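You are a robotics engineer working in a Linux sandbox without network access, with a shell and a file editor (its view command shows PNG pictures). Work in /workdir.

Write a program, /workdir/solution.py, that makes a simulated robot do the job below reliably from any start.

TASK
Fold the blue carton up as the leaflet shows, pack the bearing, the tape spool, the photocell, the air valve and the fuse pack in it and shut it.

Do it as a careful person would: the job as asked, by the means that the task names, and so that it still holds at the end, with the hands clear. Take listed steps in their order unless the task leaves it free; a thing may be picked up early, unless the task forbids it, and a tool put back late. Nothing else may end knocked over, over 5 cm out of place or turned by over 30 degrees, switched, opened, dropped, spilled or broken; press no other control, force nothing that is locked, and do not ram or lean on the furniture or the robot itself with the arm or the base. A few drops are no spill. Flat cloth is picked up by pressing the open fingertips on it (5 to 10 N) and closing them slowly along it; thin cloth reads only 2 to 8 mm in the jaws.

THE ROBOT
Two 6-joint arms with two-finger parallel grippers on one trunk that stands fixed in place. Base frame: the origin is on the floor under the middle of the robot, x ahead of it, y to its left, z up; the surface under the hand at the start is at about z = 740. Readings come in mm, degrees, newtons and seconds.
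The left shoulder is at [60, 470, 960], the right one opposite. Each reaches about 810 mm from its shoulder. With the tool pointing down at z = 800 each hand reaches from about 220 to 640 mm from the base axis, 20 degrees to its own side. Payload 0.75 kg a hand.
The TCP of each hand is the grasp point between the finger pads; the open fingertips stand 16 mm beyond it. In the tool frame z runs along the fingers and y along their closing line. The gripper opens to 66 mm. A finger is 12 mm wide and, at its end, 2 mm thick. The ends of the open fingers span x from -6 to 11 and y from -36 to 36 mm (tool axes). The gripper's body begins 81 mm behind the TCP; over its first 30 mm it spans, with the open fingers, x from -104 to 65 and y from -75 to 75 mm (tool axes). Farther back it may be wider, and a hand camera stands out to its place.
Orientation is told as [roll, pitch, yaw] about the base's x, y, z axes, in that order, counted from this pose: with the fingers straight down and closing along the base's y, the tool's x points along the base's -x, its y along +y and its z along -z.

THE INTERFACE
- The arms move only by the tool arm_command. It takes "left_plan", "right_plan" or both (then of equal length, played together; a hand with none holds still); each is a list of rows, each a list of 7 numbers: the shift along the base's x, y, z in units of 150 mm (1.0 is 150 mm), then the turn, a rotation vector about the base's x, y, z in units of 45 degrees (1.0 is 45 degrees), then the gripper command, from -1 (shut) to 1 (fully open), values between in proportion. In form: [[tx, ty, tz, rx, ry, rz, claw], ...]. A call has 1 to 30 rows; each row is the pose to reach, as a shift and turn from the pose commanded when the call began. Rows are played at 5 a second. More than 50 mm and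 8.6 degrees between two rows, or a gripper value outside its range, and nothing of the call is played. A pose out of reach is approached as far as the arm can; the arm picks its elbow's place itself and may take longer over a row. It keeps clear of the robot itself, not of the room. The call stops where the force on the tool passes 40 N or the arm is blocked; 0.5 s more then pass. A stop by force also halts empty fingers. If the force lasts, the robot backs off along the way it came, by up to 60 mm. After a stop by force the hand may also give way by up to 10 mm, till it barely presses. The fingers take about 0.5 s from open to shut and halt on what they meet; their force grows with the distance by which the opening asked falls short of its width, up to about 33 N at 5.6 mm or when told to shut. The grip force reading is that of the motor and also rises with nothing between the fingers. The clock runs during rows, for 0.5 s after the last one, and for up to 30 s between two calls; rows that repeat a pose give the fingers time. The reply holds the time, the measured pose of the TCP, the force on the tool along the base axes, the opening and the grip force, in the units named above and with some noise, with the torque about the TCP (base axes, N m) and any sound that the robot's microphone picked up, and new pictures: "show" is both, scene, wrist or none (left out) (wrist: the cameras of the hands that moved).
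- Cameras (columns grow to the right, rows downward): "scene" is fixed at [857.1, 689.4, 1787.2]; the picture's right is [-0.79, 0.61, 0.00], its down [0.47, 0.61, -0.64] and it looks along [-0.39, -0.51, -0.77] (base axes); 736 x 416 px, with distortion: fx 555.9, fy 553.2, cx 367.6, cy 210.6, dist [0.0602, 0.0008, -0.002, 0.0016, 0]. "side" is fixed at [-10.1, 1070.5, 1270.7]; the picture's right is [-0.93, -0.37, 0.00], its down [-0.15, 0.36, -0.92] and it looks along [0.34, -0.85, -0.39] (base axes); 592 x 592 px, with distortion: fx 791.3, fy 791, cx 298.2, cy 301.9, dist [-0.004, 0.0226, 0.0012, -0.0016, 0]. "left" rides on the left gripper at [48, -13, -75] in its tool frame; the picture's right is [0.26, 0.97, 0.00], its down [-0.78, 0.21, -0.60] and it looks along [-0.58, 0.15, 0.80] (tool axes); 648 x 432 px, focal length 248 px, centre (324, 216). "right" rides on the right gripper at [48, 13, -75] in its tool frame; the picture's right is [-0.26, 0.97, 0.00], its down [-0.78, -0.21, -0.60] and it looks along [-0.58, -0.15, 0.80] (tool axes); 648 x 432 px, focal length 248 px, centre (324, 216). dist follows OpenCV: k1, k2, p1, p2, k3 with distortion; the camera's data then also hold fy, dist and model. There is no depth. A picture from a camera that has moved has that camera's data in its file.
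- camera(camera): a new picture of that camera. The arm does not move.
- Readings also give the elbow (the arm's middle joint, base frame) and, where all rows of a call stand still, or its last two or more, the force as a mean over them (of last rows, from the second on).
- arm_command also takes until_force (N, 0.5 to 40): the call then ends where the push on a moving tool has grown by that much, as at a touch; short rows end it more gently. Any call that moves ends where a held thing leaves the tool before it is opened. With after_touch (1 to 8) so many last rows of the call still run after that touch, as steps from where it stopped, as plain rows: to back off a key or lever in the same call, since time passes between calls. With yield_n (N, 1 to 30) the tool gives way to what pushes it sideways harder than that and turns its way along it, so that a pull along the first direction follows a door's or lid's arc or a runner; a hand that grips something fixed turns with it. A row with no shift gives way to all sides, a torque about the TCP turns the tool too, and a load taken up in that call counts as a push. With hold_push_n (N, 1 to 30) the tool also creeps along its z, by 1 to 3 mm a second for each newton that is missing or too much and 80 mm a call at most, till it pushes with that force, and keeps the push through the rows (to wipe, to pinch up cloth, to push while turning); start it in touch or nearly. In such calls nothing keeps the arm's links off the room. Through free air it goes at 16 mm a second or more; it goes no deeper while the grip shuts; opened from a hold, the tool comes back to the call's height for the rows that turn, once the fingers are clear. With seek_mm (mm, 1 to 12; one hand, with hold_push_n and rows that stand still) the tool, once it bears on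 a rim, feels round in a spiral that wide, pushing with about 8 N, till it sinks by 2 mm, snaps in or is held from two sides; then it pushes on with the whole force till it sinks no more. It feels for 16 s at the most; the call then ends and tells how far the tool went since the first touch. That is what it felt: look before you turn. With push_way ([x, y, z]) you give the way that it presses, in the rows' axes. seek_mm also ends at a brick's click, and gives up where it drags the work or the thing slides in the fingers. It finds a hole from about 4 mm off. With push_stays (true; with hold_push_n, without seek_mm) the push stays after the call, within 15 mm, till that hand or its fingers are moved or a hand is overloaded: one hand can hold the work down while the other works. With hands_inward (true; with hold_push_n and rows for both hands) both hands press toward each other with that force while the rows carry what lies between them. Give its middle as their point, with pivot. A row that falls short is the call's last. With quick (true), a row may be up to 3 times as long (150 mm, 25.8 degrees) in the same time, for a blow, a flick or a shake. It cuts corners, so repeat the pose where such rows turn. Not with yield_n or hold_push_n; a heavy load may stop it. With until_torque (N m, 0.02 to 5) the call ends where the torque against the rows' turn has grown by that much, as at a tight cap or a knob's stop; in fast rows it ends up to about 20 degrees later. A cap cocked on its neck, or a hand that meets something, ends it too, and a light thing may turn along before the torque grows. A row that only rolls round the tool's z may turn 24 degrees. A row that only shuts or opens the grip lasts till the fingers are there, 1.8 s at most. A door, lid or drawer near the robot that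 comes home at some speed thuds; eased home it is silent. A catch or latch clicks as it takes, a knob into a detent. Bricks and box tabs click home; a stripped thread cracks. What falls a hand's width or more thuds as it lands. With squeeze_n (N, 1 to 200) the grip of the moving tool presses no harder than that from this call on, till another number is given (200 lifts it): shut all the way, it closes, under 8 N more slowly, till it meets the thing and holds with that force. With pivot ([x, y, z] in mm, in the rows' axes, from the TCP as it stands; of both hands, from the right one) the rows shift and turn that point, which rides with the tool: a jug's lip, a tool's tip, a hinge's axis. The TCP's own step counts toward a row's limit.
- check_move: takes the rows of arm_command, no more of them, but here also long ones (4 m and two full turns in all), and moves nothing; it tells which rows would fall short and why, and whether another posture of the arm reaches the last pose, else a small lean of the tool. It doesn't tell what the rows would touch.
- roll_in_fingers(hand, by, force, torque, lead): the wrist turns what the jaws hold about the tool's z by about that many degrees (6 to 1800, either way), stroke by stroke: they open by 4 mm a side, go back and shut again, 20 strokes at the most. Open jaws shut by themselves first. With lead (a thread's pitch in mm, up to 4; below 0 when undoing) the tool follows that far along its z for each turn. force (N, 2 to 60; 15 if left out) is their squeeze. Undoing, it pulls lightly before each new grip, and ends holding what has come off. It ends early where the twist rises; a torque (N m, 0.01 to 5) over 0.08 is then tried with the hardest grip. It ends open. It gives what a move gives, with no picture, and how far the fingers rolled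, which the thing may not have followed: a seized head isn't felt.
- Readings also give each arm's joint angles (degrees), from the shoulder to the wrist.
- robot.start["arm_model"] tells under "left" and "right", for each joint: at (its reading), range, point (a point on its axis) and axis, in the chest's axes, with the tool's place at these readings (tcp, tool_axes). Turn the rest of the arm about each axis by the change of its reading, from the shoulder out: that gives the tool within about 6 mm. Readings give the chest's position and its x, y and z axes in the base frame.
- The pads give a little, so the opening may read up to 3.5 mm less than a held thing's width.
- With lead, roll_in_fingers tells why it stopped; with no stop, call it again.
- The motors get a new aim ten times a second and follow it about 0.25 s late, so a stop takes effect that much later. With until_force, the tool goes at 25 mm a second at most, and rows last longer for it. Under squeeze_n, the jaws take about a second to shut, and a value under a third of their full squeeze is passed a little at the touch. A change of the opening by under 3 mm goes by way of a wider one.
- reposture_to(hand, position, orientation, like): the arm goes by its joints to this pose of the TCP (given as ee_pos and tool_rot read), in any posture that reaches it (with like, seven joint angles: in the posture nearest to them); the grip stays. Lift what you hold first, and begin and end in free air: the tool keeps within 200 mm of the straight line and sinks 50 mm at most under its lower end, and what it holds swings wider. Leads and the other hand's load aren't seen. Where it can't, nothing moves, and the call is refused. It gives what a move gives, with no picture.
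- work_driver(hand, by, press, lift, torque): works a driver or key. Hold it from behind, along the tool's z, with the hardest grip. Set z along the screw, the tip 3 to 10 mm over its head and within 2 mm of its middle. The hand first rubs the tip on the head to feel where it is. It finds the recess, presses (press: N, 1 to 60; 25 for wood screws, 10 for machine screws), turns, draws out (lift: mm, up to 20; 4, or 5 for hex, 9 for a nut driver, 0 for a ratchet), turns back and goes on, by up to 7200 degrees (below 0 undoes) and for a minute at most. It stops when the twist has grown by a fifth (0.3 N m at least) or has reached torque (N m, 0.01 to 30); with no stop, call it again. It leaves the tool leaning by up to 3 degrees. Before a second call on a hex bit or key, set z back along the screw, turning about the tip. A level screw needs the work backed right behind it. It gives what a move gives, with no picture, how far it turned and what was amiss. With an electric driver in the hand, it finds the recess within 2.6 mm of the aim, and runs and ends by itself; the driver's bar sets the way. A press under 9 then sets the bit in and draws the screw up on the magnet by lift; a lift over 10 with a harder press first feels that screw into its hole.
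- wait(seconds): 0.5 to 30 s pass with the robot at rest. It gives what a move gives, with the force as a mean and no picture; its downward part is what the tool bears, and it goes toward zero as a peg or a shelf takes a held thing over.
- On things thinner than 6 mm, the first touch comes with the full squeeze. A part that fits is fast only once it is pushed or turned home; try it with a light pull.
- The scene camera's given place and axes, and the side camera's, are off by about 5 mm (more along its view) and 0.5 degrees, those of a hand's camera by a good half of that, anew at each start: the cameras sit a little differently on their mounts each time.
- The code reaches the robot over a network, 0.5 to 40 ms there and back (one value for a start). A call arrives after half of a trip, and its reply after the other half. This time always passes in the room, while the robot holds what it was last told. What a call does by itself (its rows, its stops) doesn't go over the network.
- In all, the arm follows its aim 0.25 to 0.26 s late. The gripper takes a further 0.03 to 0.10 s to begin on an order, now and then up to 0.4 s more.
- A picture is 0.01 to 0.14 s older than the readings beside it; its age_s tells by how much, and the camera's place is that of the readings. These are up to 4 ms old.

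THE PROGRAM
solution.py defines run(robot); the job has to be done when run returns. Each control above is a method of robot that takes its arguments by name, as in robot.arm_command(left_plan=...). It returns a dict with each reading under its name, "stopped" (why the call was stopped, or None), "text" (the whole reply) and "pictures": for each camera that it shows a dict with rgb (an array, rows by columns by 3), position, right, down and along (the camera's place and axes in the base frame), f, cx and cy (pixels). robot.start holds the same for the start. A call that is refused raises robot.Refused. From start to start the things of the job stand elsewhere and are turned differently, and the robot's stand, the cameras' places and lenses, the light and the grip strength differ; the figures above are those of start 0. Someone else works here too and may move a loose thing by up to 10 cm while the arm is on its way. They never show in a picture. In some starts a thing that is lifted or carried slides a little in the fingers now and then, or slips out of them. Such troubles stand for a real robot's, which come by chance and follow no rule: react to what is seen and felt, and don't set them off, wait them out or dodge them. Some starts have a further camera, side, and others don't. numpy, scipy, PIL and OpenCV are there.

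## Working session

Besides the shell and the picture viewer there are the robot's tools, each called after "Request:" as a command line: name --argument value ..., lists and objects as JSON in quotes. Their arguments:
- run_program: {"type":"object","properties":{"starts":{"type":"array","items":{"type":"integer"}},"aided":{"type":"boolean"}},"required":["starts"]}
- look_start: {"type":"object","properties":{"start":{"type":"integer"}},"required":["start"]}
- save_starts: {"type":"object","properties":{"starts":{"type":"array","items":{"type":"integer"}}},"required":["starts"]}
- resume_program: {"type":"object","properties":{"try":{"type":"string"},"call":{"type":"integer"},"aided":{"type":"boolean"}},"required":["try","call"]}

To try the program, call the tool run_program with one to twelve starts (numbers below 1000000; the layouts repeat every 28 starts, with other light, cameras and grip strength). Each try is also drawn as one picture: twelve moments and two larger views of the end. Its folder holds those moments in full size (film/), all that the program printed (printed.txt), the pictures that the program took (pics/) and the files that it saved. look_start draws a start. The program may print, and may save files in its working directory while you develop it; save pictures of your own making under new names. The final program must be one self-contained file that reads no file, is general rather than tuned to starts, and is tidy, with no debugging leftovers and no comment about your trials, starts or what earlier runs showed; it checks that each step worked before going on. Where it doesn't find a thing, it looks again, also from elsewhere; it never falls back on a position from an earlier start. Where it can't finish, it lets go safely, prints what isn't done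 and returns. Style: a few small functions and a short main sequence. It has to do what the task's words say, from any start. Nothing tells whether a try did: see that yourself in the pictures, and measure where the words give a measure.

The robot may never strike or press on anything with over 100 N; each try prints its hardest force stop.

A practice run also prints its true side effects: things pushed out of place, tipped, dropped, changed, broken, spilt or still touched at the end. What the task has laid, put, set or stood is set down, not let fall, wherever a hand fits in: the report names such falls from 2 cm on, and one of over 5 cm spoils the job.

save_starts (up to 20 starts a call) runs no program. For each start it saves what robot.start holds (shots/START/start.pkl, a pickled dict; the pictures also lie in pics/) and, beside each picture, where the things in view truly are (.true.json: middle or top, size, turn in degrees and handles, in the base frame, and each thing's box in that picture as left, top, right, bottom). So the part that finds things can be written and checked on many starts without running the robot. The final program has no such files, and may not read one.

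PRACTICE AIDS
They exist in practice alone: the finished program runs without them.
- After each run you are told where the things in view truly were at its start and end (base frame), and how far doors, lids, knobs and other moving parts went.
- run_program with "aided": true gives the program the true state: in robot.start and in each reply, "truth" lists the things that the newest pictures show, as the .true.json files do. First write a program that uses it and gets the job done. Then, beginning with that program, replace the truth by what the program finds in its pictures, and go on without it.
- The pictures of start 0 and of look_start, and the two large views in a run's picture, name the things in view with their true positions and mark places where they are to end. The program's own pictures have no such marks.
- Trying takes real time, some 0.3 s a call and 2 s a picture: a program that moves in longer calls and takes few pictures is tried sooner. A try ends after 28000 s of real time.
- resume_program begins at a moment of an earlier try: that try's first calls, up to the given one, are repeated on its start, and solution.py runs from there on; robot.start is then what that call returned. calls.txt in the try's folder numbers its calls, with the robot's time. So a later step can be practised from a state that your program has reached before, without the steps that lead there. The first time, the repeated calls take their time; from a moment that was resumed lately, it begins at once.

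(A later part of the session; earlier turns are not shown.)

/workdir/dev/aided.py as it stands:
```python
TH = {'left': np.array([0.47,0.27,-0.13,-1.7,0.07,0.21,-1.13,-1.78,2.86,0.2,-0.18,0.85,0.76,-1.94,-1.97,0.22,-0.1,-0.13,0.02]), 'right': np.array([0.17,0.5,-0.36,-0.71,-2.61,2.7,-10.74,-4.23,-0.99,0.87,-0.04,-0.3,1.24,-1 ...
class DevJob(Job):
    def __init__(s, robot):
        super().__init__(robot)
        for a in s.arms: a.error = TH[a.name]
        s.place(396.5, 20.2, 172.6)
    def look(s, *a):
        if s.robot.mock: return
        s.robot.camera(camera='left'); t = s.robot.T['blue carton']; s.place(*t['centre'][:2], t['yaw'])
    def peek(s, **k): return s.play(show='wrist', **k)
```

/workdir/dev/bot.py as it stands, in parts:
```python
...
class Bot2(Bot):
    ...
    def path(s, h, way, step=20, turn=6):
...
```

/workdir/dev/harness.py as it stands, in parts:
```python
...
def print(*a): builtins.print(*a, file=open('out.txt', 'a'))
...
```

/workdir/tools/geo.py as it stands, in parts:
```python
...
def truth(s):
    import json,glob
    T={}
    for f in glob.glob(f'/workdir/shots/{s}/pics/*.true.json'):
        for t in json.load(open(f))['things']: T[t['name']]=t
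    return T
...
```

```bash
cd /workdir; cat tools/geo.py | head -60; python3 - <<'E'
import sys;sys.path.insert(0,'tools');import geo,numpy as np
for n in range(28):
    T=geo.truth(n);c=T['blue carton'];o=f"{n:2d} c({c['centre'][0]:.0f},{c['centre'][1]:.0f},{c['yaw']%360:.0f})"
    for k in ('bearing','tape spool','photocell','air valve','fuse pack'):
        if k not in T: o+=' --';continue
        x,y,_=T[k]['centre'];o+=f" {k[0]}({x:.0f},{y:.0f} r{np.hypot(x-60,abs(y)-470):.0f})"
    if 'leaflet' in T: o+=f" L{T['leaflet']['centre'][:2]} {T['leaflet']['yaw']:.0f}"
    print(o)
print(T.keys())
E
```

```text
import numpy as np,cv2
def ray(c,uv):
    K=np.array([[c['f'],0,c['cx']],[0,c.get('fy',c['f']),c['cy']],[0,0,1]])
    n=cv2.undistortPoints(np.array(uv,float).reshape(-1,1,2),K,np.array(c.get('dist',[0]*5),float)).reshape(-1,2)
    return n[:,:1]*c['right']+n[:,1:]*c['down']+c['along']
def onz(c,uv,z=740):
    d=ray(c,uv);return c['position']+d*((z-c['position'][2])/d[:,2:])
def proj(c,P):
    P=np.asarray(P,float);d=P-c['position'];z=d@c['along'];x=d@c['right']/z;y=d@c['down']/z
    k=c.get('dist',[0]*5);r2=x*x+y*y;s=1+k[0]*r2+k[1]*r2**2+k[4]*r2**3
    xd=x*s+2*k[2]*x*y+k[3]*(r2+2*x*x);yd=y*s+k[2]*(r2+2*y*y)+2*k[3]*x*y
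    return np.stack([c['f']*xd+c['cx'],c.get('fy',c['f'])*yd+c['cy']],-1)
def truth(s):
    import json,glob
    T={}
    for f in glob.glob(f'/workdir/shots/{s}/pics/*.true.json'):
        for t in json.load(open(f))['things']: T[t['name']]=t
    return T
CEN={'right front ear':(120.4,-107.5),'left front ear':(-120.4,-107.5),'right back ear':(120.4,105.2),'left back ear':(-120.4,105.2),'right side':(120.7,0),'left side':(-120.7,0),'front wall':(0,-105.7),'wall top':(0,-133.1),'inner wall':(0,-160.2),'lid':(0,206.3),'right lid wing':(110.5,209.3),'left lid wing':(-110.5,209.3),'lid flap':(0,302.4),'back wall':(0,105.7),'':(0,0)}
def flatpose(T):
    A=[];B=[]
    for k,v in CEN.items():
        n=('blue carton '+k).strip()
        if n in T: A.append(v);B.append(T[n]['centre'][:2])
    A=np.array(A);B=np.array(B);a=A-A.mean(0);b=B-B.mean(0)
    th=np.arctan2((a[:,0]*b[:,1]-a[:,1]*b[:,0]).sum(),(a*b).sum())
    R=np.array([[np.cos(th),-np.sin(th)],[np.sin(th),np.cos(th)]])
    return (*(B.mean(0)-R@A.mean(0)),th)
 0 c(452,33,154) b(345,330 r318) t(496,269 r480) p(323,240 r349) a(385,-416 r329) f(590,-228 r583)
 1 c(382,-70,194) b(324,228 r358) t(611,108 r659) p(422,236 r431) a(491,-444 r432) f(595,-356 r547)
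 2 c(472,-19,176) b(396,380 r348) t(360,252 r371) p(446,300 r422) a(291,-270 r306) f(600,-372 r549)
 3 c(396,20,173) b(374,360 r333) t(529,282 r505) p(266,235 r313) a(468,-368 r421) f(299,-407 r247)
 4 c(401,98,163) b(708,277 r676) t(293,454 r234) p(347,334 r318) a(329,-356 r292) f(429,-330 r395)
 5 c(385,78,147) b(342,374 r298) t(549,392 r495) p(337,493 r278) a(487,-238 r486) f(607,-320 r567)
 6 c(440,74,183) b(445,426 r388) t(325,308 r311) p(311,440 r253) a(408,-499 r349) f(464,-383 r413)
 7 c(405,77,161) b(276,414 r223) t(662,292 r628) p(340,316 r320) a(319,-375 r276) f(563,-306 r529)
 8 c(462,4,167) b(310,318 r293) t(392,268 r389) p(677,280 r646) a(406,-379 r358) f(498,-388 r446)
 9 c(365,149,176) b(568,329 r527) t(574,240 r563) p(473,509 r415) a(325,-222 r363) f(561,-168 r585)
10 c(436,-68,195) b(372,333 r341) t(530,277 r508) p(524,192 r541) a(373,-436 r315) f(296,-416 r242)
11 c(322,102,159) b(376,365 r333) t(430,465 r370) p(544,362 r496) a(319,-344 r288) f(411,-239 r420)
12 c(407,11,198) b(335,276 r337) t(584,220 r581) p(422,342 r384) a(397,-412 r342) f(319,-324 r297)
13 c(410,84,195) b(324,394 r275) t(503,351 r459) p(654,186 r658) a(378,-344 r342) f(476,-331 r439)
14 c(369,-33,177) b(381,374 r335) t(342,263 r350) p(462,315 r431) a(354,-374 r309) f(545,-319 r508)
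15 c(400,68,181) b(329,313 r311) t(480,408 r425) p(482,323 r447) a(335,-335 r306) f(492,-426 r434)
16 c(403,-19,175) b(455,411 r399) t(376,376 r330) p(452,229 r460) a(552,-436 r493) f(392,-421 r336)
17 c(472,41,164) b(404,409 r349) t(335,320 r313) p(497,414 r441) a(460,-413 r404) f(601,-289 r570)
18 c(409,69,169) b(395,422 r338) t(606,346 r560) p(282,403 r232) a(430,-415 r374) f(541,-255 r527)
19 c(369,85,161) b(303,378 r260) t(476,478 r416) p(454,310 r425) a(420,-412 r365) f(426,-320 r396)
20 c(381,-75,8) b(306,414 r252) t(399,374 r352) p(542,328 r502) a(288,-320 r273) f(400,-410 r345)
21 c(392,117,159) b(527,391 r474) t(426,369 r380) p(320,371 r278) a(352,-259 r360) f(458,-267 r447)
22 c(493,41,165) b(340,368 r298) t(557,380 r505) p(539,275 r517) a(448,-427 r390) f(649,-360 r599)
23 c(477,-56,185) b(450,419 r393) t(703,198 r698) p(653,113 r692) a(540,-524 r483) f(384,-483 r324)
24 c(432,118,164) b(377,334 r345) t(573,344 r528) p(468,381 r418) a(655,-229 r642) f(285,-251 r314)
25 c(382,-17,191) b(273,243 r311) t(342,379 r296) p(604,255 r585) a(552,-391 r498) f(294,-384 r249)
26 c(495,-214,22) b(328,162 r408) t(601,71 r672) p(551,229 r547) a(312,-373 r270) f(380,-460 r320)
27 c(415,121,188) b(290,334 r267) t(348,459 r288) p(483,406 r428) a(315,-281 r317) f(475,-258 r466)
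dict_keys(['blue carton', 'bearing', 'blue carton inside', 'tape spool', 'photocell', 'air valve', 'fuse pack', 'blue carton right back ear', 'blue carton right lid wing', 'blue carton back wall', 'blue carton lid', 'blue carton inner wall', 'blue carton wall top', 'blue carton right side', 'blue carton front wall', 'blue carton lid flap'])
```

```bash
cd /workdir && ls -la . src dev tools && cat mk.sh out.sh && cat src/a_arm.py
```

```text
.:
total 80
drwxr-xr-x 10 agent agent  4096 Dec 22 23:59 .
drwxr-xr-x 22 root  root   4096 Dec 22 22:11 ..
drwxr-xr-x  2 agent agent  4096 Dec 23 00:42 dev
-rw-r--r--  1 agent agent   327 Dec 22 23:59 mk.sh
-rw-r--r--  1 agent agent   103 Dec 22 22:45 out.sh
drwxr-xr-x  2 agent agent  4096 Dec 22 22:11 pics
drwxr-xr-x 42 agent agent  4096 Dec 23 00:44 runs
drwxr-xr-x 30 agent agent  4096 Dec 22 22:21 shots
-rw-r--r--  1 agent agent 29641 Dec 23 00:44 solution.py
drwxr-xr-x  2 agent agent  4096 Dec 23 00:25 src
drwxr-xr-x  3 agent agent  4096 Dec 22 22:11 start0
drwxr-xr-x  2 agent agent  4096 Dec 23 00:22 tmp
drwxr-xr-x  2 agent agent  4096 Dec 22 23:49 tools

dev:
total 136
drwxr-xr-x  2 agent agent  4096 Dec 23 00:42 .
drwxr-xr-x 10 agent agent  4096 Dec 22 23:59 ..
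-rw-r--r--  1 agent agent   626 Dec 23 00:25 aided.py
-rw-r--r--  1 agent agent  2600 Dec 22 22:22 base.py
-rw-r--r--  1 agent agent 14335 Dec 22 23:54 bot.py
-rw-r--r--  1 agent agent  1200 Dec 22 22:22 e1.py
-rw-r--r--  1 agent agent   862 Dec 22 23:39 e10.py
-rw-r--r--  1 agent agent  1600 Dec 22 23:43 e11.py
-rw-r--r--  1 agent agent  1144 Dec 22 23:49 e12.py
-rw-r--r--  1 agent agent   823 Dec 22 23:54 e13.py
-rw-r--r--  1 agent agent  1214 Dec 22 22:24 e2.py
-rw-r--r--  1 agent agent  1092 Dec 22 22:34 e3.py
-rw-r--r--  1 agent agent  1000 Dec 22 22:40 e4.py
-rw-r--r--  1 agent agent  2415 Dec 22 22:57 e5.py
-rw-r--r--  1 agent agent  1545 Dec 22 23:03 e6.py
-rw-r--r--  1 agent agent   523 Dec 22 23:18 e7.py
-rw-r--r--  1 agent agent  1916 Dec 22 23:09 e8.py
-rw-r--r--  1 agent agent  2005 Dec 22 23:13 e9.py
-rw-r--r--  1 agent agent   596 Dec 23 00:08 f1.py
-rw-r--r--  1 agent agent   477 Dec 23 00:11 f2.py
-rw-r--r--  1 agent agent    88 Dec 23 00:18 f3.py
-rw-r--r--  1 agent agent   371 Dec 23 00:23 f4.py
-rw-r--r--  1 agent agent  1194 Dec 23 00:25 f5.py
-rw-r--r--  1 agent agent   859 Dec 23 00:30 f6.py
-rw-r--r--  1 agent agent   621 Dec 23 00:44 f7.py
-rw-r--r--  1 agent agent  3250 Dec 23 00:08 harness.py
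-rw-r--r--  1 agent agent   318 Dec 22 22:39 head3.py
-rw-r--r--  1 agent agent  3838 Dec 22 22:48 kin.py
-rw-r--r--  1 agent agent  7415 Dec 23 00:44 state.py
-rw-r--r--  1 agent agent   233 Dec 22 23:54 tail.py

src:
total 28
drwxr-xr-x  2 agent agent 4096 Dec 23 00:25 .
drwxr-xr-x 10 agent agent 4096 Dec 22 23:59 ..
-rw-r--r--  1 agent agent 9758 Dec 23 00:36 a_arm.py
-rw-r--r--  1 agent agent 7971 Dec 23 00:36 c_job.py

tools:
total 72
drwxr-xr-x  2 agent agent 4096 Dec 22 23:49 .
drwxr-xr-x 10 agent agent 4096 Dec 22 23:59 ..
-rw-r--r--  1 agent agent  909 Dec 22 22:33 ba.py
-rw-r--r--  1 agent agent 4245 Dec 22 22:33 calfit.py
-rw-r--r--  1 agent agent 1025 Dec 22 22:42 carve.py
-rw-r--r--  1 agent agent 1958 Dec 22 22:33 errm.py
-rw-r--r--  1 agent agent  691 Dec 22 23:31 frc.py
-rw-r--r--  1 agent agent 1656 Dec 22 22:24 geo.py
-rw-r--r--  1 agent agent  581 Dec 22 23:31 jdump.py
-rw-r--r--  1 agent agent 1473 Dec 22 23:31 jfit.py
-rw-r--r--  1 agent agent 1116 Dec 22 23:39 lip.py
-rw-r--r--  1 agent agent 2783 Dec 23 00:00 mock.py
-rw-r--r--  1 agent agent  793 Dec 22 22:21 mont.py
-rw-r--r--  1 agent agent 1453 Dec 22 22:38 nl.py
-rw-r--r--  1 agent agent  920 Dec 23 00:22 pv.py
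-rw-r--r--  1 agent agent  240 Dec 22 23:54 st.py
-rw-r--r--  1 agent agent  809 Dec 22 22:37 trk.py
cd /workdir; if [ -n "$2" ]; then python3 tools/st.py $2 $3 > dev/state.py; echo "RESUME = 1" >> dev/state.py; else echo "RESUME = 0" > dev/state.py; fi
cat src/a_arm.py src/c_job.py dev/aided.py dev/state.py dev/$1.py dev/harness.py > solution.py; python3 tools/mock.py 3 2>&1 | grep -v '\^^\|^Trace' | tail -14 | cut -c1-170
cd /workdir; R=$(ls -d runs/* | tail -1); echo $R; cat $R/out.txt | cut -c1-200 | tail -${1:-60}; date
import cv2
import numpy as np
from scipy.optimize import least_squares
from scipy.spatial.transform import Rotation

X, Y, Z = np.eye(3)
TABLE = 740.0
OPEN = 66.0
DOWN = np.diag([-1.0, 1.0, -1.0])
TIP = np.array([4.0, 0.0, 16.0])
LINKS = np.array([[0, 0, 0], [59.55, 0, 300], [0, 0, 200], [0, 0, 100], [0, 0, 104.7], [0, 0, 95]])
LIMITS = np.array([[-175, -104, 2, -175, -105, -175], [175, 70, 178, 175, 126, 175]])
STIFFNESS = np.radians([75, 275, 290, 76, 160, 10.4])


class Failed(Exception):
    """A step did not do what it should."""


def unit(v):
    return v / np.linalg.norm(v, axis=-1, keepdims=True)


def turn(degrees):
    """Rotation matrix of a rotation vector."""
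    return cv2.Rodrigues(np.radians(degrees))[0]


def turn_of(R):
    return np.degrees(Rotation.from_matrix(R).as_rotvec())


def arc(a, b, degrees):
    """The direction so many degrees from a toward b."""
    return a * np.cos(np.radians(degrees)) + b * np.sin(np.radians(degrees))


def wrap(degrees):
    return (degrees + 180) % 360 - 180


class Arm:
    """One arm. Moves are queued in true coordinates, with sag, friction and a wanted push fed forward."""

    def __init__(self, name, reply):
        self.name, self.side = name, 1 if name == "left" else -1
        self.shoulder = np.array([60.0, 470.0 * self.side, 960.0])
        self.error = np.zeros(19)
        self.read(reply)
        self.sent = self.reading
        self.q, self.way, self.push = self.joints, np.zeros(6), np.zeros(3)
        self.gap, self.point, self.finger = OPEN, TIP, 0
        self.rows, self.lags = [], []

    def read(self, reply):
        self.joints = np.delete(np.array(reply[self.name + "_joint angles"], float), 2)
        R = Rotation.from_euler("xyz", reply[self.name + "_tool_rot"], degrees=True).as_matrix() @ DOWN
        self.reading = np.array(reply[self.name + "_ee_pos"], float), R
        self.width = reply[self.name + "_gripper_width"]

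    def chain(self, q):
        """Joint points, joint axes, TCP and tool axes of the nominal arm."""
        p, R, points, axes = self.shoulder, np.eye(3), [], []
        roll = -self.side * Z
        for angle, axis, link in zip(q, (roll, Y, Y, roll, Y, roll), LINKS):
            points.append(p)
            axes.append(R @ axis)
            R = R @ turn(axis * angle)
            p = p + R @ link
        return np.array(points), np.array(axes), p, R

    def inverse(self, p, R):
        wrist = p - LINKS[4:, 2].sum() * R[:, 2] - self.shoulder
        a, b, d = np.linalg.norm(LINKS[1]), LINKS[2:4, 2].sum(), np.linalg.norm(wrist)
        if d > a + b - 1:
            raise Failed("out of reach")
        kink = np.arctan2(LINKS[1, 0], LINKS[1, 2])
        q1 = np.arctan2(wrist[1], wrist[0])
        q2 = np.arccos(wrist[2] / d) - np.arccos((a * a + d * d - b * b) / (2 * a * d)) - kink
        q3 = np.pi - np.arccos((a * a + b * b - d * d) / (2 * a * b)) + kink
        M = Rotation.from_euler("ZY", [q1, q2 + q3]).as_matrix().T @ R
        q4, q5, q6 = np.arctan2(M[1, 2], M[0, 2]), np.arccos(min(M[2, 2], 1)), np.arctan2(M[2, 1], -M[2, 0])
        both = np.degrees([[q1, q2, q3, q4, q5, q6], [q1, q2, q3, q4 + np.pi, -q5, q6 + np.pi]])
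        return wrap(both * [-self.side, 1, 1, -self.side, 1, -self.side])

    def true_tool(self, q, error):
        """Tool pose with joint offsets, a shifted and tilted mount and longer links."""
        points, _, p, R = self.chain(q + error[:6])
        p = p + unit(points[2] - points[1]) * error[11] + unit(points[4] - points[2]) * error[12]
        tilt = turn([*error[9:11], 0])
        return self.shoulder + error[6:9] + tilt @ (p - self.shoulder), tilt @ R

    def offset(self, gap):
        return self.point + Y * self.finger * gap / 2

    def aim(self):
        """Where the working point is wanted, and the tool's axes."""
        p, R = self.true_tool(self.q, self.error)
        return p + R @ self.offset(self.gap), R

    def tip(self):
        """Where the working point is."""
        p, R = self.true_tool(self.joints, self.error)
        return p + self.reading[0] - self.chain(self.joints)[2] + R @ self.offset(self.width)

    def solve(self, p, R, gap, near=None):
        """Joint readings that truly put the working point at p."""
        p = p - R @ self.offset(gap)
        p1, R1 = p, R
        for _ in range(3):
            both = self.inverse(p1, R1) - self.error[:6]
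            q = both[0 if near is None else np.abs(both - near).sum(1).argmin()]
            p2, R2 = self.true_tool(q, self.error)
            p1, R1 = p1 + p - p2, R @ R2.T @ R1
        if (q < LIMITS[0]).any() or (q > LIMITS[1]).any():
            raise Failed("beyond a joint's range")
        return q

    def loads(self):
        """Per joint, the terms that its lag is made of: offset, weight, friction and friction under weight."""
        points, axes, _, R = self.chain(self.q)
        masses = (points[1] + points[2]) / 2, (points[2] + points[4]) / 2, points[4] + R @ [-12, 0, 100]
        weight = np.zeros(6)
        for mass, n in zip(masses, (2, 3, 6)):
            weight[:n] += (np.cross(mass - points[:n], -0.00785 * Z) * axes[:n]).sum(1)
        return np.stack([np.ones(6), weight, -self.way, -self.way * abs(weight)], 1)

    def lag(self):
        """How far each joint will rest from its command, by a prior and by the free moves so far."""
        prior = np.array([[0, 0, .11, 0], [.1, .11, .15, .08], [.1, .11, .15, .1],
                          [0, .55, .23, 0], [0, .55, .2, 0], [0, 0, .2, 0]])
        A = np.tile(np.diag((0.12 / np.array([.15, .05, .12, .03])) ** 2), (6, 1, 1))
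        b = np.einsum("jab,jb->ja", A, prior)
        for loads, lag in self.lags:
            loads = loads * (abs(loads[:, 2:3]) > 0.95)
            A, b = A + loads[:, :, None] * loads[:, None], b + loads * lag[:, None]
        return (self.loads() * np.linalg.solve(A, b[..., None])[..., 0]).sum(1)

    def queue(self, q, gap, push):
        self.way = np.clip(self.way + (q - self.q) / 0.1, -1, 1)
        self.q, self.gap, self.push = q, gap, push
        points, axes, p, R = self.chain(q)
        torque = np.cross(axes, p + R @ self.offset(gap) - points) @ push / 1000
        p, R = self.chain(q - self.lag() + torque / STIFFNESS)[2:]
        p0, R0 = self.rows[-1][:2] if self.rows else self.sent
        spin = turn_of(R @ R0.T)
        n = int(max(np.linalg.norm(p - p0) / 48, np.linalg.norm(spin) / 8.4)) + 1
        self.rows += [(p0 + (p - p0) * k / n, turn(spin * k / n) @ R0, gap) for k in range(1, n + 1)]

    def to(self, p=None, R=None, gap=None, push=None, step=20, rows=1):
        """Queue a straight move; what is left out stays."""
        (p0, R0), gap0, push0 = self.aim(), self.gap, self.push
        p, R, gap, push = (old if new is None else new for old, new in zip((p0, R0, gap0, push0), (p, R, gap, push)))
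        spin = turn_of(R @ R0.T)
        n = max(rows, int(max(np.linalg.norm(p - p0) / step, np.linalg.norm(spin) / 7)) + 1)
        for k in np.arange(1, n + 1) / n:
            g = gap0 + (gap - gap0) * k
            self.queue(self.solve(p0 + (p - p0) * k, turn(spin * k) @ R0, g, self.q), g, push0 + (push - push0) * k)

    def by(self, shift, **more):
        self.to(self.aim()[0] + shift, **more)

    def fly(self, p, R, gap, bulge=0 * Z):
        """Queue a move by the joints through free air, bowed out by bulge and easing in at its end."""
        q0, q1 = self.q, self.solve(p, R, gap)
        p, R = self.true_tool((q0 + q1) / 2, self.error)
        bow = (self.inverse(p + bulge, R)[0] - self.inverse(p, R)[0]) * [1, 1, 1, 0, 0, 0]

        def joints(k):
            return q0 + (q1 - q0) * k + 4 * k * (1 - k) * bow
        poses = [self.chain(joints(k))[2:] for k in np.linspace(0, 1, 9)]
        n = int(8 * max(max(np.linalg.norm(a[0] - b[0]) / 42, np.linalg.norm(turn_of(a[1] @ b[1].T)) / 8)
                        for a, b in zip(poses, poses[1:]))) + 1
        for k in [*range(1, n), n - 0.4, n - 0.1, n]:
            self.queue(joints(k / n), gap, 0 * Z)


class Rig:
    """The robot with its two arms."""

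    def __init__(self, robot):
        self.robot = robot
        self.arms = [Arm(name, robot.start) for name in ("left", "right")]

    def play(self, free=False, **options):
        """Play what the arms have queued, together. Moves that end in free air teach the joints' lag."""
        moving = [arm for arm in self.arms if arm.rows]
        while n := min(30, max(len(arm.rows) for arm in self.arms)):
            plans = {}
            for arm in (arm for arm in moving if arm.rows):
                rows, arm.rows = (arm.rows + arm.rows[-1:] * n)[:n], arm.rows[n:]
                p0, R0 = arm.sent
                plans[arm.name + "_plan"] = [np.r_[(p - p0) / 150, turn_of(R @ R0.T) / 45, gap / 33 - 1].tolist()
                                             for p, R, gap in rows]
                arm.sent = rows[-1][:2]
            reply = self.robot.arm_command(**plans, **options)
            for arm in self.arms:
                arm.read(reply)
            if reply["stopped"] or "out of reach" in reply["text"]:
                raise Failed("the arm was stopped")
        for arm in moving if free else ():
            lags = arm.joints - arm.inverse(*arm.sent)
            arm.lags += [(arm.loads(), lag) for lag in lags if np.abs(lag - arm.lag()).max() < 1]
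        return reply

    def repose(self, arm, p):
        """Bring an arm to a pose with the fingers down, at which its command is known exactly."""
        arm.q, arm.push, arm.sent = arm.inverse(p, DOWN)[0], 0 * Z, (p, DOWN)
        arm.read(self.robot.reposture_to(hand=arm.name, position=p.tolist(), orientation=[0, 0, 0],
                                         like=np.insert(arm.q, 2, 0).tolist()))
```

```bash
cd /workdir && cat src/c_job.py && cat dev/harness.py dev/aided.py
```

```text
BITE = 15
class Job(Rig):
    """The work on the carton, in its frame: X toward the robot, Y toward the lid, Z up from the table."""

    def place(self, x, y, yaw):
        R = turn(Z * yaw)
        self.origin, self.yaw = np.array([x, y, TABLE]), yaw
        self.axes = R * [-np.sign(R[0, 0]), 1, 1]
        self.front, self.back = self.arms if R[1, 1] < 0 else self.arms[::-1]

    def at(self, p):
        return self.origin + self.axes @ p

    def tool(self, lean, facing):
        """Tool axes with the fingers leaning so many degrees toward X and Y, and the hand's back facing that way."""
        z = self.axes @ unit(np.tan(np.radians(lean)) - Z)
        y = unit(np.cross(self.axes @ facing, z))
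        return np.stack([np.cross(y, z), y, z], 1)

    def use(self, arm, R, out=0 * Z):
        """Work with the lower corner of the fingertip on the side toward out, or of both."""
        arm.point = TIP + X * np.clip(-40 * R[2, 0], -5.5, 5.5)
        arm.finger = np.sign(R[:, 1] @ self.axes @ out)

    def move(self, arm, p=None, push=None, **more):
        arm.to(None if p is None else self.at(p), push=None if push is None else self.axes @ push, **more)

    def rise(self, arm, height=80):
        arm.to(push=0 * Z)
        arm.by(Z * max(0, TABLE + height - arm.aim()[0][2]))

    def hover(self, arm, p, R, gap, out=0 * Z):
        self.use(arm, R, out)
        detour = min(1, np.linalg.norm((self.at(p) - arm.aim()[0])[:2]) / 150 + np.linalg.norm(turn_of(R @ arm.aim()[1].T)) / 90)
        arm.fly(self.at(p), R, gap, detour * (50 * arm.side * Y + 40 * Z))
        self.play(free=True)

    def hold(self, arm, p, lean, facing, force=20):
        """Press the card down on the table with shut fingers."""
        self.hover(arm, p + 70 * Z, self.tool(lean, facing), 0)
        self.move(arm, p + 12 * Z)
        self.move(arm, p + 4 * Z, rows=2)
        self.move(arm, push=-force * Z, rows=2)
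        self.play()

    def drag(self, x, y, yaw):
        spots = {self.front: -40 * Y, self.back: 200 * Y}
        for arm, p in spots.items():
            facing = unit(-0.8 * X - np.sign(p[1]) * Y)
            R = self.tool(10 * facing, facing)
            self.use(arm, R)
            arm.fly(self.at(p + 40 * Z), R, 20)
        self.play(free=True)
        for arm, p in spots.items():
            self.move(arm, p + 4.5 * Z, step=10)
            self.move(arm, push=-12 * Z, rows=2)
        self.play()
        spots = {arm: self.local(arm.tip()) for arm in spots}
        for arm in spots:
            arm.to(arm.tip(), push=-5 * Z)
        self.place(x, y, yaw)
        for _ in range(3):
            for arm, p in spots.items():
                arm.by((self.at(p) - arm.tip()) * [1, 1, 0], step=10, rows=2)
            self.play()
        for arm in spots:
            arm.to(arm.tip(), rows=2)
            self.rise(arm)
        self.play()

    def local(self, p):
        return self.axes.T @ (p - self.origin)

    def shove(self, arm, p, push, rows=1, **more):
        """Move with a push on the card, which the other hand, holding it, meets."""
        self.move(arm, p, push, rows=rows, **more)
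        holder = self.arms[arm is self.arms[0]]
        self.move(holder, push=push * [-0.5, -0.5, 0] + holder.push * Z, rows=max(1, len(arm.rows) - len(holder.rows)))

    def fold(self, arm, hinge, out, width, R, top, press=0, torque=220):
        """Fold a panel up with one fingertip, which bites on its cut edge and then rolls round it."""
        edge = hinge + width * out + Z
        self.hover(arm, edge + 6 * out + 30 * Z, R, OPEN, out)
        self.move(arm, edge + 6 * out, step=10)
        self.move(arm, push=-8 * Z, rows=2)
        self.play()
        edge[2] = self.local(arm.tip())[2]
        self.shove(arm, edge, -3 * Z - BITE * out, rows=5)
        self.shove(arm, edge, -1 * Z - BITE * out, rows=2)
        self.play()
        slack = self.local(arm.tip()) - edge

        def tip(angle):
            return (edge + slack * max(0, 1 - angle / 90) + width * (arc(out, Z, angle) - out)
                    + np.interp(angle, [50, 90], [0, 1]) * (1.5 * arc(out, Z, angle - 90) - 4 * arc(out, Z, angle)))
        for angle in [*range(0, 24, 4), *np.linspace(24, top, (top - 24) // 7 + 1)]:
            turning = torque / width * min(1, angle / 13) + np.interp(angle, [130, 150, 165], [0, 0.7 * press, press])
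            biting = np.interp(angle, [45, 85, 110], [BITE, -2, 0])
            self.shove(arm, tip(angle), turning * arc(Z, -out, min(angle, 155)) - biting * arc(out, Z, angle),
                       gap=np.interp(angle, [50, 100], [OPEN, 30]))
        self.peek()
        self.shove(arm, tip(0.8 * top), -biting / 2 * arc(out, Z, top))
        for angle in np.linspace(0.65 * top, 0.5 * top, 2):
            self.shove(arm, tip(angle), 0 * Z)
        self.move(arm, tip(0.5 * top) + 10 * out + (30 * Z if top > 90 else 0))
        self.peek()

    def erect(self, arm, out):
        self.hover(arm, 135 * out - 30 * Y + 70 * Z, self.side_tool(arm, out), OPEN, out)
        self.move(arm, 135 * out - 30 * Y + 34 * Z)
        self.move(arm, 98 * out - 30 * Y + 36 * Z, -2 * out, step=10)
        self.peek()
        self.move(arm, 120 * out - 30 * Y + 40 * Z, 0 * Z)
        self.rise(arm)
        self.peek()

    def side_tool(self, arm, out):
        toward = Y if arm is self.front else -Y
        return self.tool(-8 * out + (22 if out[0] > 0 else 40) * toward, toward)

    def ear(self, arm, out, start, top=170):
        end = -Y if arm is self.front else Y

        def tip(angle):
            return 97 * out + 78.3 * end + 46 * arc(end, -out, angle) + 3 * arc(out, end, angle) + 11 * Z
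        self.hover(arm, tip(start - 22) + 60 * Z, self.side_tool(arm, out), OPEN, out)
        self.move(arm, tip(start - 22))
        for i, angle in enumerate(np.linspace(start - 22, top, 24)):
            self.move(arm, tip(angle), 1.5 * arc(-out, -end, angle), gap=np.interp(angle, [90, 130], [OPEN, 20]))
        self.peek()
        for angle in np.linspace(top, 75, 6):
            self.move(arm, tip(angle), 0 * Z)
        self.rise(arm)
        self.peek()

    def park(self, arm):
        self.rise(arm, 100)
        toward = Y if arm is self.front else -Y
        self.hover(arm, 130 * Z - 190 * toward, self.tool(10 * toward, toward), OPEN)

    def roll(self, arm):
        def tip(wall, roll):
            inner = wall + roll
            return (-81.6 * Y + 2.5 * Z + 48 * arc(-Y, Z, wall) + 6.7 * arc(-Y, Z, wall + roll / 2) + 46.4 * arc(-Y, Z, inner)
                    + np.interp(inner, [100, 220], [5, 1.5]) * arc(-Y, Z, inner - 90) - 11 * arc(-Y, Z, max(inner, 85)))
        self.pry(arm, -81.6 * Y, -Y, 101.1, self.tool(12 * Y - 10 * X, -X), 45, 16, 310)
        self.shove(arm, -200 * Y + 45 * Z, 0 * Z)
        self.play()
        self.hover(arm, tip(15, 0) - 12 * Y, self.tool(22 * Y - 10 * X, -X), 0, Y)
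        for wall, roll in np.linspace((15, 0), (80, 20), 9):
            self.shove(arm, tip(wall, roll), 3 * arc(Z, Y, wall + roll) - np.interp(wall, [30, 60], [8, 0]) * arc(-Y, Z, wall), rows=3 if wall == 15 else 1)
        self.peek()
        for roll in range(30, 181, 10):
            wall = np.interp(roll, [20, 60, 180], [80, 87, 90])
            p = tip(wall, roll)
            self.shove(arm, p, 8 * arc(Z, Y, min(180, wall + roll + 25)) * (roll < 165),
                       R=self.tool(np.interp(roll, [30, 130], [22, 0]) * Y - 10 * X, -X), gap=p[1] + 83 + (180 - roll) / 15)
            if roll in (60, 90, 120, 140, 160, 180): self.peek()
        self.shove(arm, None, 0 * Z, gap=0, rows=2)
        self.peek()
        self.use(arm, arm.aim()[1])
        arm.to(gap=40, rows=3)
        self.peek()
        self.rise(arm)
        self.peek()

    def lid_tip(self, wall, lid, depth=18):
        return (81.6 * Y + 2.5 * Z + 48.1 * arc(Y, Z, wall) + 154 * arc(Y, Z, wall + lid) + 1.5 * arc(Y, Z, wall + lid - 90)
                - depth * arc(Y, Z, max(wall + lid, 48)))
import pickle, builtins, sys, base64, zlib, traceback
np.set_printoptions(precision=1, suppress=True, linewidth=200)
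def print(*a): builtins.print(*a, file=open('out.txt', 'a'))
class Spy:
    def __init__(s, robot):
        s.r = robot; s.start = robot.start; s.Refused = robot.Refused; s.n = 0; s.log = [dict(tag='start', r=robot.start, last=robot.start, n=-1)]; s.said = {}; s.job = None; s.last = robot.start
        s.mock = type(robot).__name__ == 'Mock'; s.T = {t['name']: t for t in robot.start.get('truth', [])}; s.verbose = True
    def call(s, name, kw):
        r = getattr(s.r, name)(**kw); s.n += 1; f = sys._getframe(2)
        while f.f_code.co_name in ('play', 'go', 'peek', '<lambda>', '<listcomp>'): f = f.f_back
        tag = f.f_code.co_name; j = s.job
        if name != 'camera': s.last = r
        for t in r.get('truth', []) or []: s.T[t['name']] = t
        s.log.append(dict(tag=tag, r=r, last=s.last, n=s.n, kw=kw, state=pickle.dumps(s.state())))
        o = []
        for t in r.get('truth', []) if r['pictures'] else []:
            k = ''.join(w[0] for w in t['name'][12:].split())
            if 'now' in t and abs(t['now']-s.said.get(k, 0)) > 1.2: s.said[k] = t['now']; o.append(f"{k}={t['now']:.0f}")
            if t['name'] == 'blue carton' and s.said.get(k) != (v := [int(x) for x in t['centre']+[t['yaw'], t['tilt']]]): s.said[k] = v; o.append(str(v))
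        for a in j.arms if s.verbose else ():
            if a.name+'_plan' in kw:
                a.read(r); C = j.axes.T; I = lambda v: ','.join(f'{x:.0f}' for x in v)
                o.insert(0, f"{a.name[0]} {I(C@(a.tip()-j.origin))} e {I(C@(a.tip()-a.aim()[0])) if not a.rows else ''} F {I(C@r[a.name+'_ft_force'])} w{a.width:.0f}/{r[a.name+'_gripper_force']:.0f}")
        if o: print(s.n, tag, *o)
        for l in r['text'].split('\n') if name != 'camera' else ():
            if not l.startswith(('clock','left_','right_','chest','left joints allow','right joints allow')): print(s.n, '   !!', l[:250])
        return r
    def state(s):
        d = {k: v for k, v in s.job.__dict__.items() if k not in ('robot', 'arms', 'front', 'back')}
        return dict(job=d, arms=[a.__dict__ for a in s.job.arms], n=s.n, said=s.said, T=s.T)
    def restore(s):
        d = pickle.loads(zlib.decompress(base64.b64decode(STATE))); s.n, s.said, s.T = d['n'], d['said'], d['T']; s.job.__dict__.update(d['job'])
        for a, e in zip(s.job.arms, d['arms']):
            a.__dict__.update(e); a.rows = []
            if s.mock:
                Q = a.inverse(*a.sent); s.r.q[a.name] = Q[np.abs(Q-a.q).sum(1).argmin()]; s.r.g[a.name] = a.gap; s.r.n = s.n
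            else: a.read(s.start)
    def arm_command(s, **kw): return s.call('arm_command', kw)
    def reposture_to(s, **kw): return s.call('reposture_to', kw)
    def camera(s, **kw): return s.call('camera', kw)
    def wait(s, **kw): return s.call('wait', kw)
def run(robot):
    spy = Spy(robot); spy.job = job = DevJob(spy)
    if RESUME: spy.restore()
    if spy.mock: STIFFNESS[:] *= 1000
    try: main(job)
    except Exception:
        print(traceback.format_exc()[-900:])
        if spy.mock: raise
    finally:
        print('clock', spy.last['clock']); pickle.dump(spy.log, open('log.pkl', 'wb'))
TH = {'left': np.array([0.47,0.27,-0.13,-1.7,0.07,0.21,-1.13,-1.78,2.86,0.2,-0.18,0.85,0.76,-1.94,-1.97,0.22,-0.1,-0.13,0.02]), 'right': np.array([0.17,0.5,-0.36,-0.71,-2.61,2.7,-10.74,-4.23,-0.99,0.87,-0.04,-0.3,1.24,-1.31,2.64,1.44,-0.,-0.4,-0.04])}
class DevJob(Job):
    def __init__(s, robot):
        super().__init__(robot)
        for a in s.arms: a.error = TH[a.name]
        s.place(396.5, 20.2, 172.6)
    def look(s, *a):
        if s.robot.mock: return
        s.robot.camera(camera='left'); t = s.robot.T['blue carton']; s.place(*t['centre'][:2], t['yaw'])
    def peek(s, **k): return s.play(show='wrist', **k)
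```

```bash
cd /workdir && for f in 1 2 3 4 5 6 7; do echo "#### f$f"; cat dev/f$f.py; done
```

```text
#### f1
def main(j):
    F, B = j.front, j.back
    for a in j.arms: j.repose(a, np.array([400., 300*a.side, 950]))
    j.drag(395, 10, 180); j.look(); j.park(B)
    j.hold(F, -10*Y-10*X, 42*Y+8*X, Y)
    for out in (X, -X):
        j.pry(B, 96.5*out+40*Y, out, 48.2, j.side_tool(B, out))
        j.sweep(B, 96.5*out+40*Y, out, 47, 15, 168, 17)
        j.look()
    for out in (-X, X):
        j.ear(B, out, -45)
    j.park(F)
    j.hold(B, 40*Y, -40*Y, -Y)
    for out in (-X, X):
        j.ear(F, out, -45)
    j.look()
    j.robot.camera(camera='side')
    j.roll(F)
    j.robot.camera(camera='side')
#### f2
def main(j):
    F, B = j.front, j.back
    for out in (X, -X):
        j.pry(B, 96.5*out+40*Y, out, 48.2, j.side_tool(B, out))
        j.sweep(B, 96.5*out+40*Y, out, 47, 15, 168, 17)
        j.look()
    for out in (-X, X):
        j.ear(B, out, -45, 165)
    j.park(F)
    j.hold(B, 40*Y, -40*Y, -Y)
    for out in (-X, X):
        j.ear(F, out, -45, 162)
        j.erect(F, out)
    j.look()
    j.robot.camera(camera='side')
    j.roll(F)
    j.robot.camera(camera='side')
#### f3
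def main(j):
    F, B = j.front, j.back
    j.roll(F)
    j.robot.camera(camera='side')
#### f4
def main(j):
    F, B = j.front, j.back
    j.shove(F, -60*Y+12*Z, 0*Z, R=j.tool(-12*Y-10*X, -X), gap=30, rows=3); j.peek()
    j.use(F, F.aim()[1])
    j.move(F, -77*Y+10*Z, gap=0, rows=3); F.to(rows=2); j.peek()
    for lean in (-6, 0, 6, 0, -6):
        j.move(F, R=j.tool(lean*Y-10*X, -X), rows=3); j.peek()
    F.to(gap=40, rows=3); j.peek()
    j.rise(F); j.peek()
#### f5
def main(j):
    F, B = j.front, j.back
    j.look(); j.rise(B, 100); j.hover(B, 330*Y+100*Z, j.tool(-5*Y, -Y), OPEN)
    j.hover(F, -78*Y+75*Z, j.tool(0*X, -X), 30); j.move(F, -78*Y+25*Z); F.to(gap=0, rows=3); j.play()
    j.place(390, 75, 180); j.move(F, -78*Y+25*Z, R=j.tool(0*X, -X), step=12); F.to(rows=2); F.to(gap=30, rows=3); j.rise(F, 100); j.play(); j.look()
    j.hold(F, 205*Y, 40*Y-8*X, Y)
    for out in (X, -X):
        j.pry(B, 92*out+250*Y, out, 39.4, j.tool(-8*out-42*Y, -Y), torque=200)
        j.sweep(B, 92*out+250*Y, out, 38, 15, 180, 3, 200)
    j.look()
    R = j.tool(-15*Y+8*X, -X)
    j.pry(B, 282.9*Y-40*X, Y, 39.5, R, torque=200)
    j.sweep(B, 282.9*Y-40*X, Y, 38, 15, 180, 3, 200)
    j.rise(F, 120)
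    j.hold(F, -10*Y, 20*Y-10*X, -X)
    j.look()
    j.robot.camera(camera='side')
    j.pry(B, 81.6*Y, Y, 203, R, 32, 8, 250)
    j.shove(B, j.lid_tip(8, 0)+25*Y+20*Z, 0*Z, R=j.tool(-42*Y, -X)); j.shove(B, j.lid_tip(8, 0)+20*Y, 0*Z); j.peek()
    for w in np.linspace(8, 90, 14):
        j.shove(B, j.lid_tip(w, min(8, w-8)), 1.5*arc(Z,-Y,w)-np.interp(w,[30,60],[6,0])*arc(Y,Z,w), rows=3 if w == 8 else 1, step=30)
    j.peek()
    j.robot.camera(camera='side')
#### f6
def main(j):
    F, B = j.front, j.back
    j.hover(B, 140*X+250*Y+70*Z, j.tool(-8*X-42*Y, -Y), OPEN, X)
    for top in (45, 175): j.fold(B, 92*X+250*Y, X, 39.4, j.tool(-8*X-42*Y, -Y), top)
    j.rise(F, 120)
    j.hold(F, -10*Y, 20*Y-10*X, -X, 17)
    j.look()
    R = j.tool(-15*Y+8*X, -X)
    j.hover(B, 292*Y+70*Z, R, OPEN, Y)
    j.fold(B, 129.7*Y, Y, 155, R, 45)
    j.shove(B, j.lid_tip(0, 18)+25*Y+20*Z, 0*Z, R=j.tool(-42*Y, -X)); j.shove(B, j.lid_tip(0, 14)+20*Y, 0*Z); j.peek()
    for w in np.linspace(0, 90, 14):
        j.shove(B, j.lid_tip(w, min(30, 14+w)), 1.5*arc(Z,-Y,w+25)-np.interp(w,[10,40],[5,0])*arc(Y,Z,w+15), rows=3 if w == 0 else 1, step=30)
    j.peek()
    j.robot.camera(camera='side')
    for w in np.linspace(90, 35, 8):
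        j.shove(B, j.lid_tip(w, 14+(w-35)/4), 0*Z, step=30)
    j.peek()
    j.robot.camera(camera='side')
#### f7
def main(j):
    F, B = j.front, j.back
    j.move(B, j.lid_tip(25, 12)); j.move(B, j.lid_tip(25, 12)+30*X); j.play()
    j.rise(F, 100); j.hold(F, -80*Y+48*Z-50*X, 48*Y-5*X, Y, 9)
    tip = lambda w, l: 30*X+j.lid_tip(w, l)
    for w, l in [*np.linspace((35,14),(75,45),8), (84,70),(85,76),(86,80),(88,84),(90,90),(90,92)]:
        j.move(B, tip(w, l), 1*arc(Z,-Y,w+l), step=30)
        if w >= 80: j.peek(); j.look()
    j.move(B, push=-8*Z, rows=2); j.peek()
    j.rise(B, 120); j.peek(); j.look()
    j.rise(F, 120); j.peek(); j.robot.wait(seconds=2)
    j.robot.camera(camera='side'); j.robot.camera(camera='scene')
```

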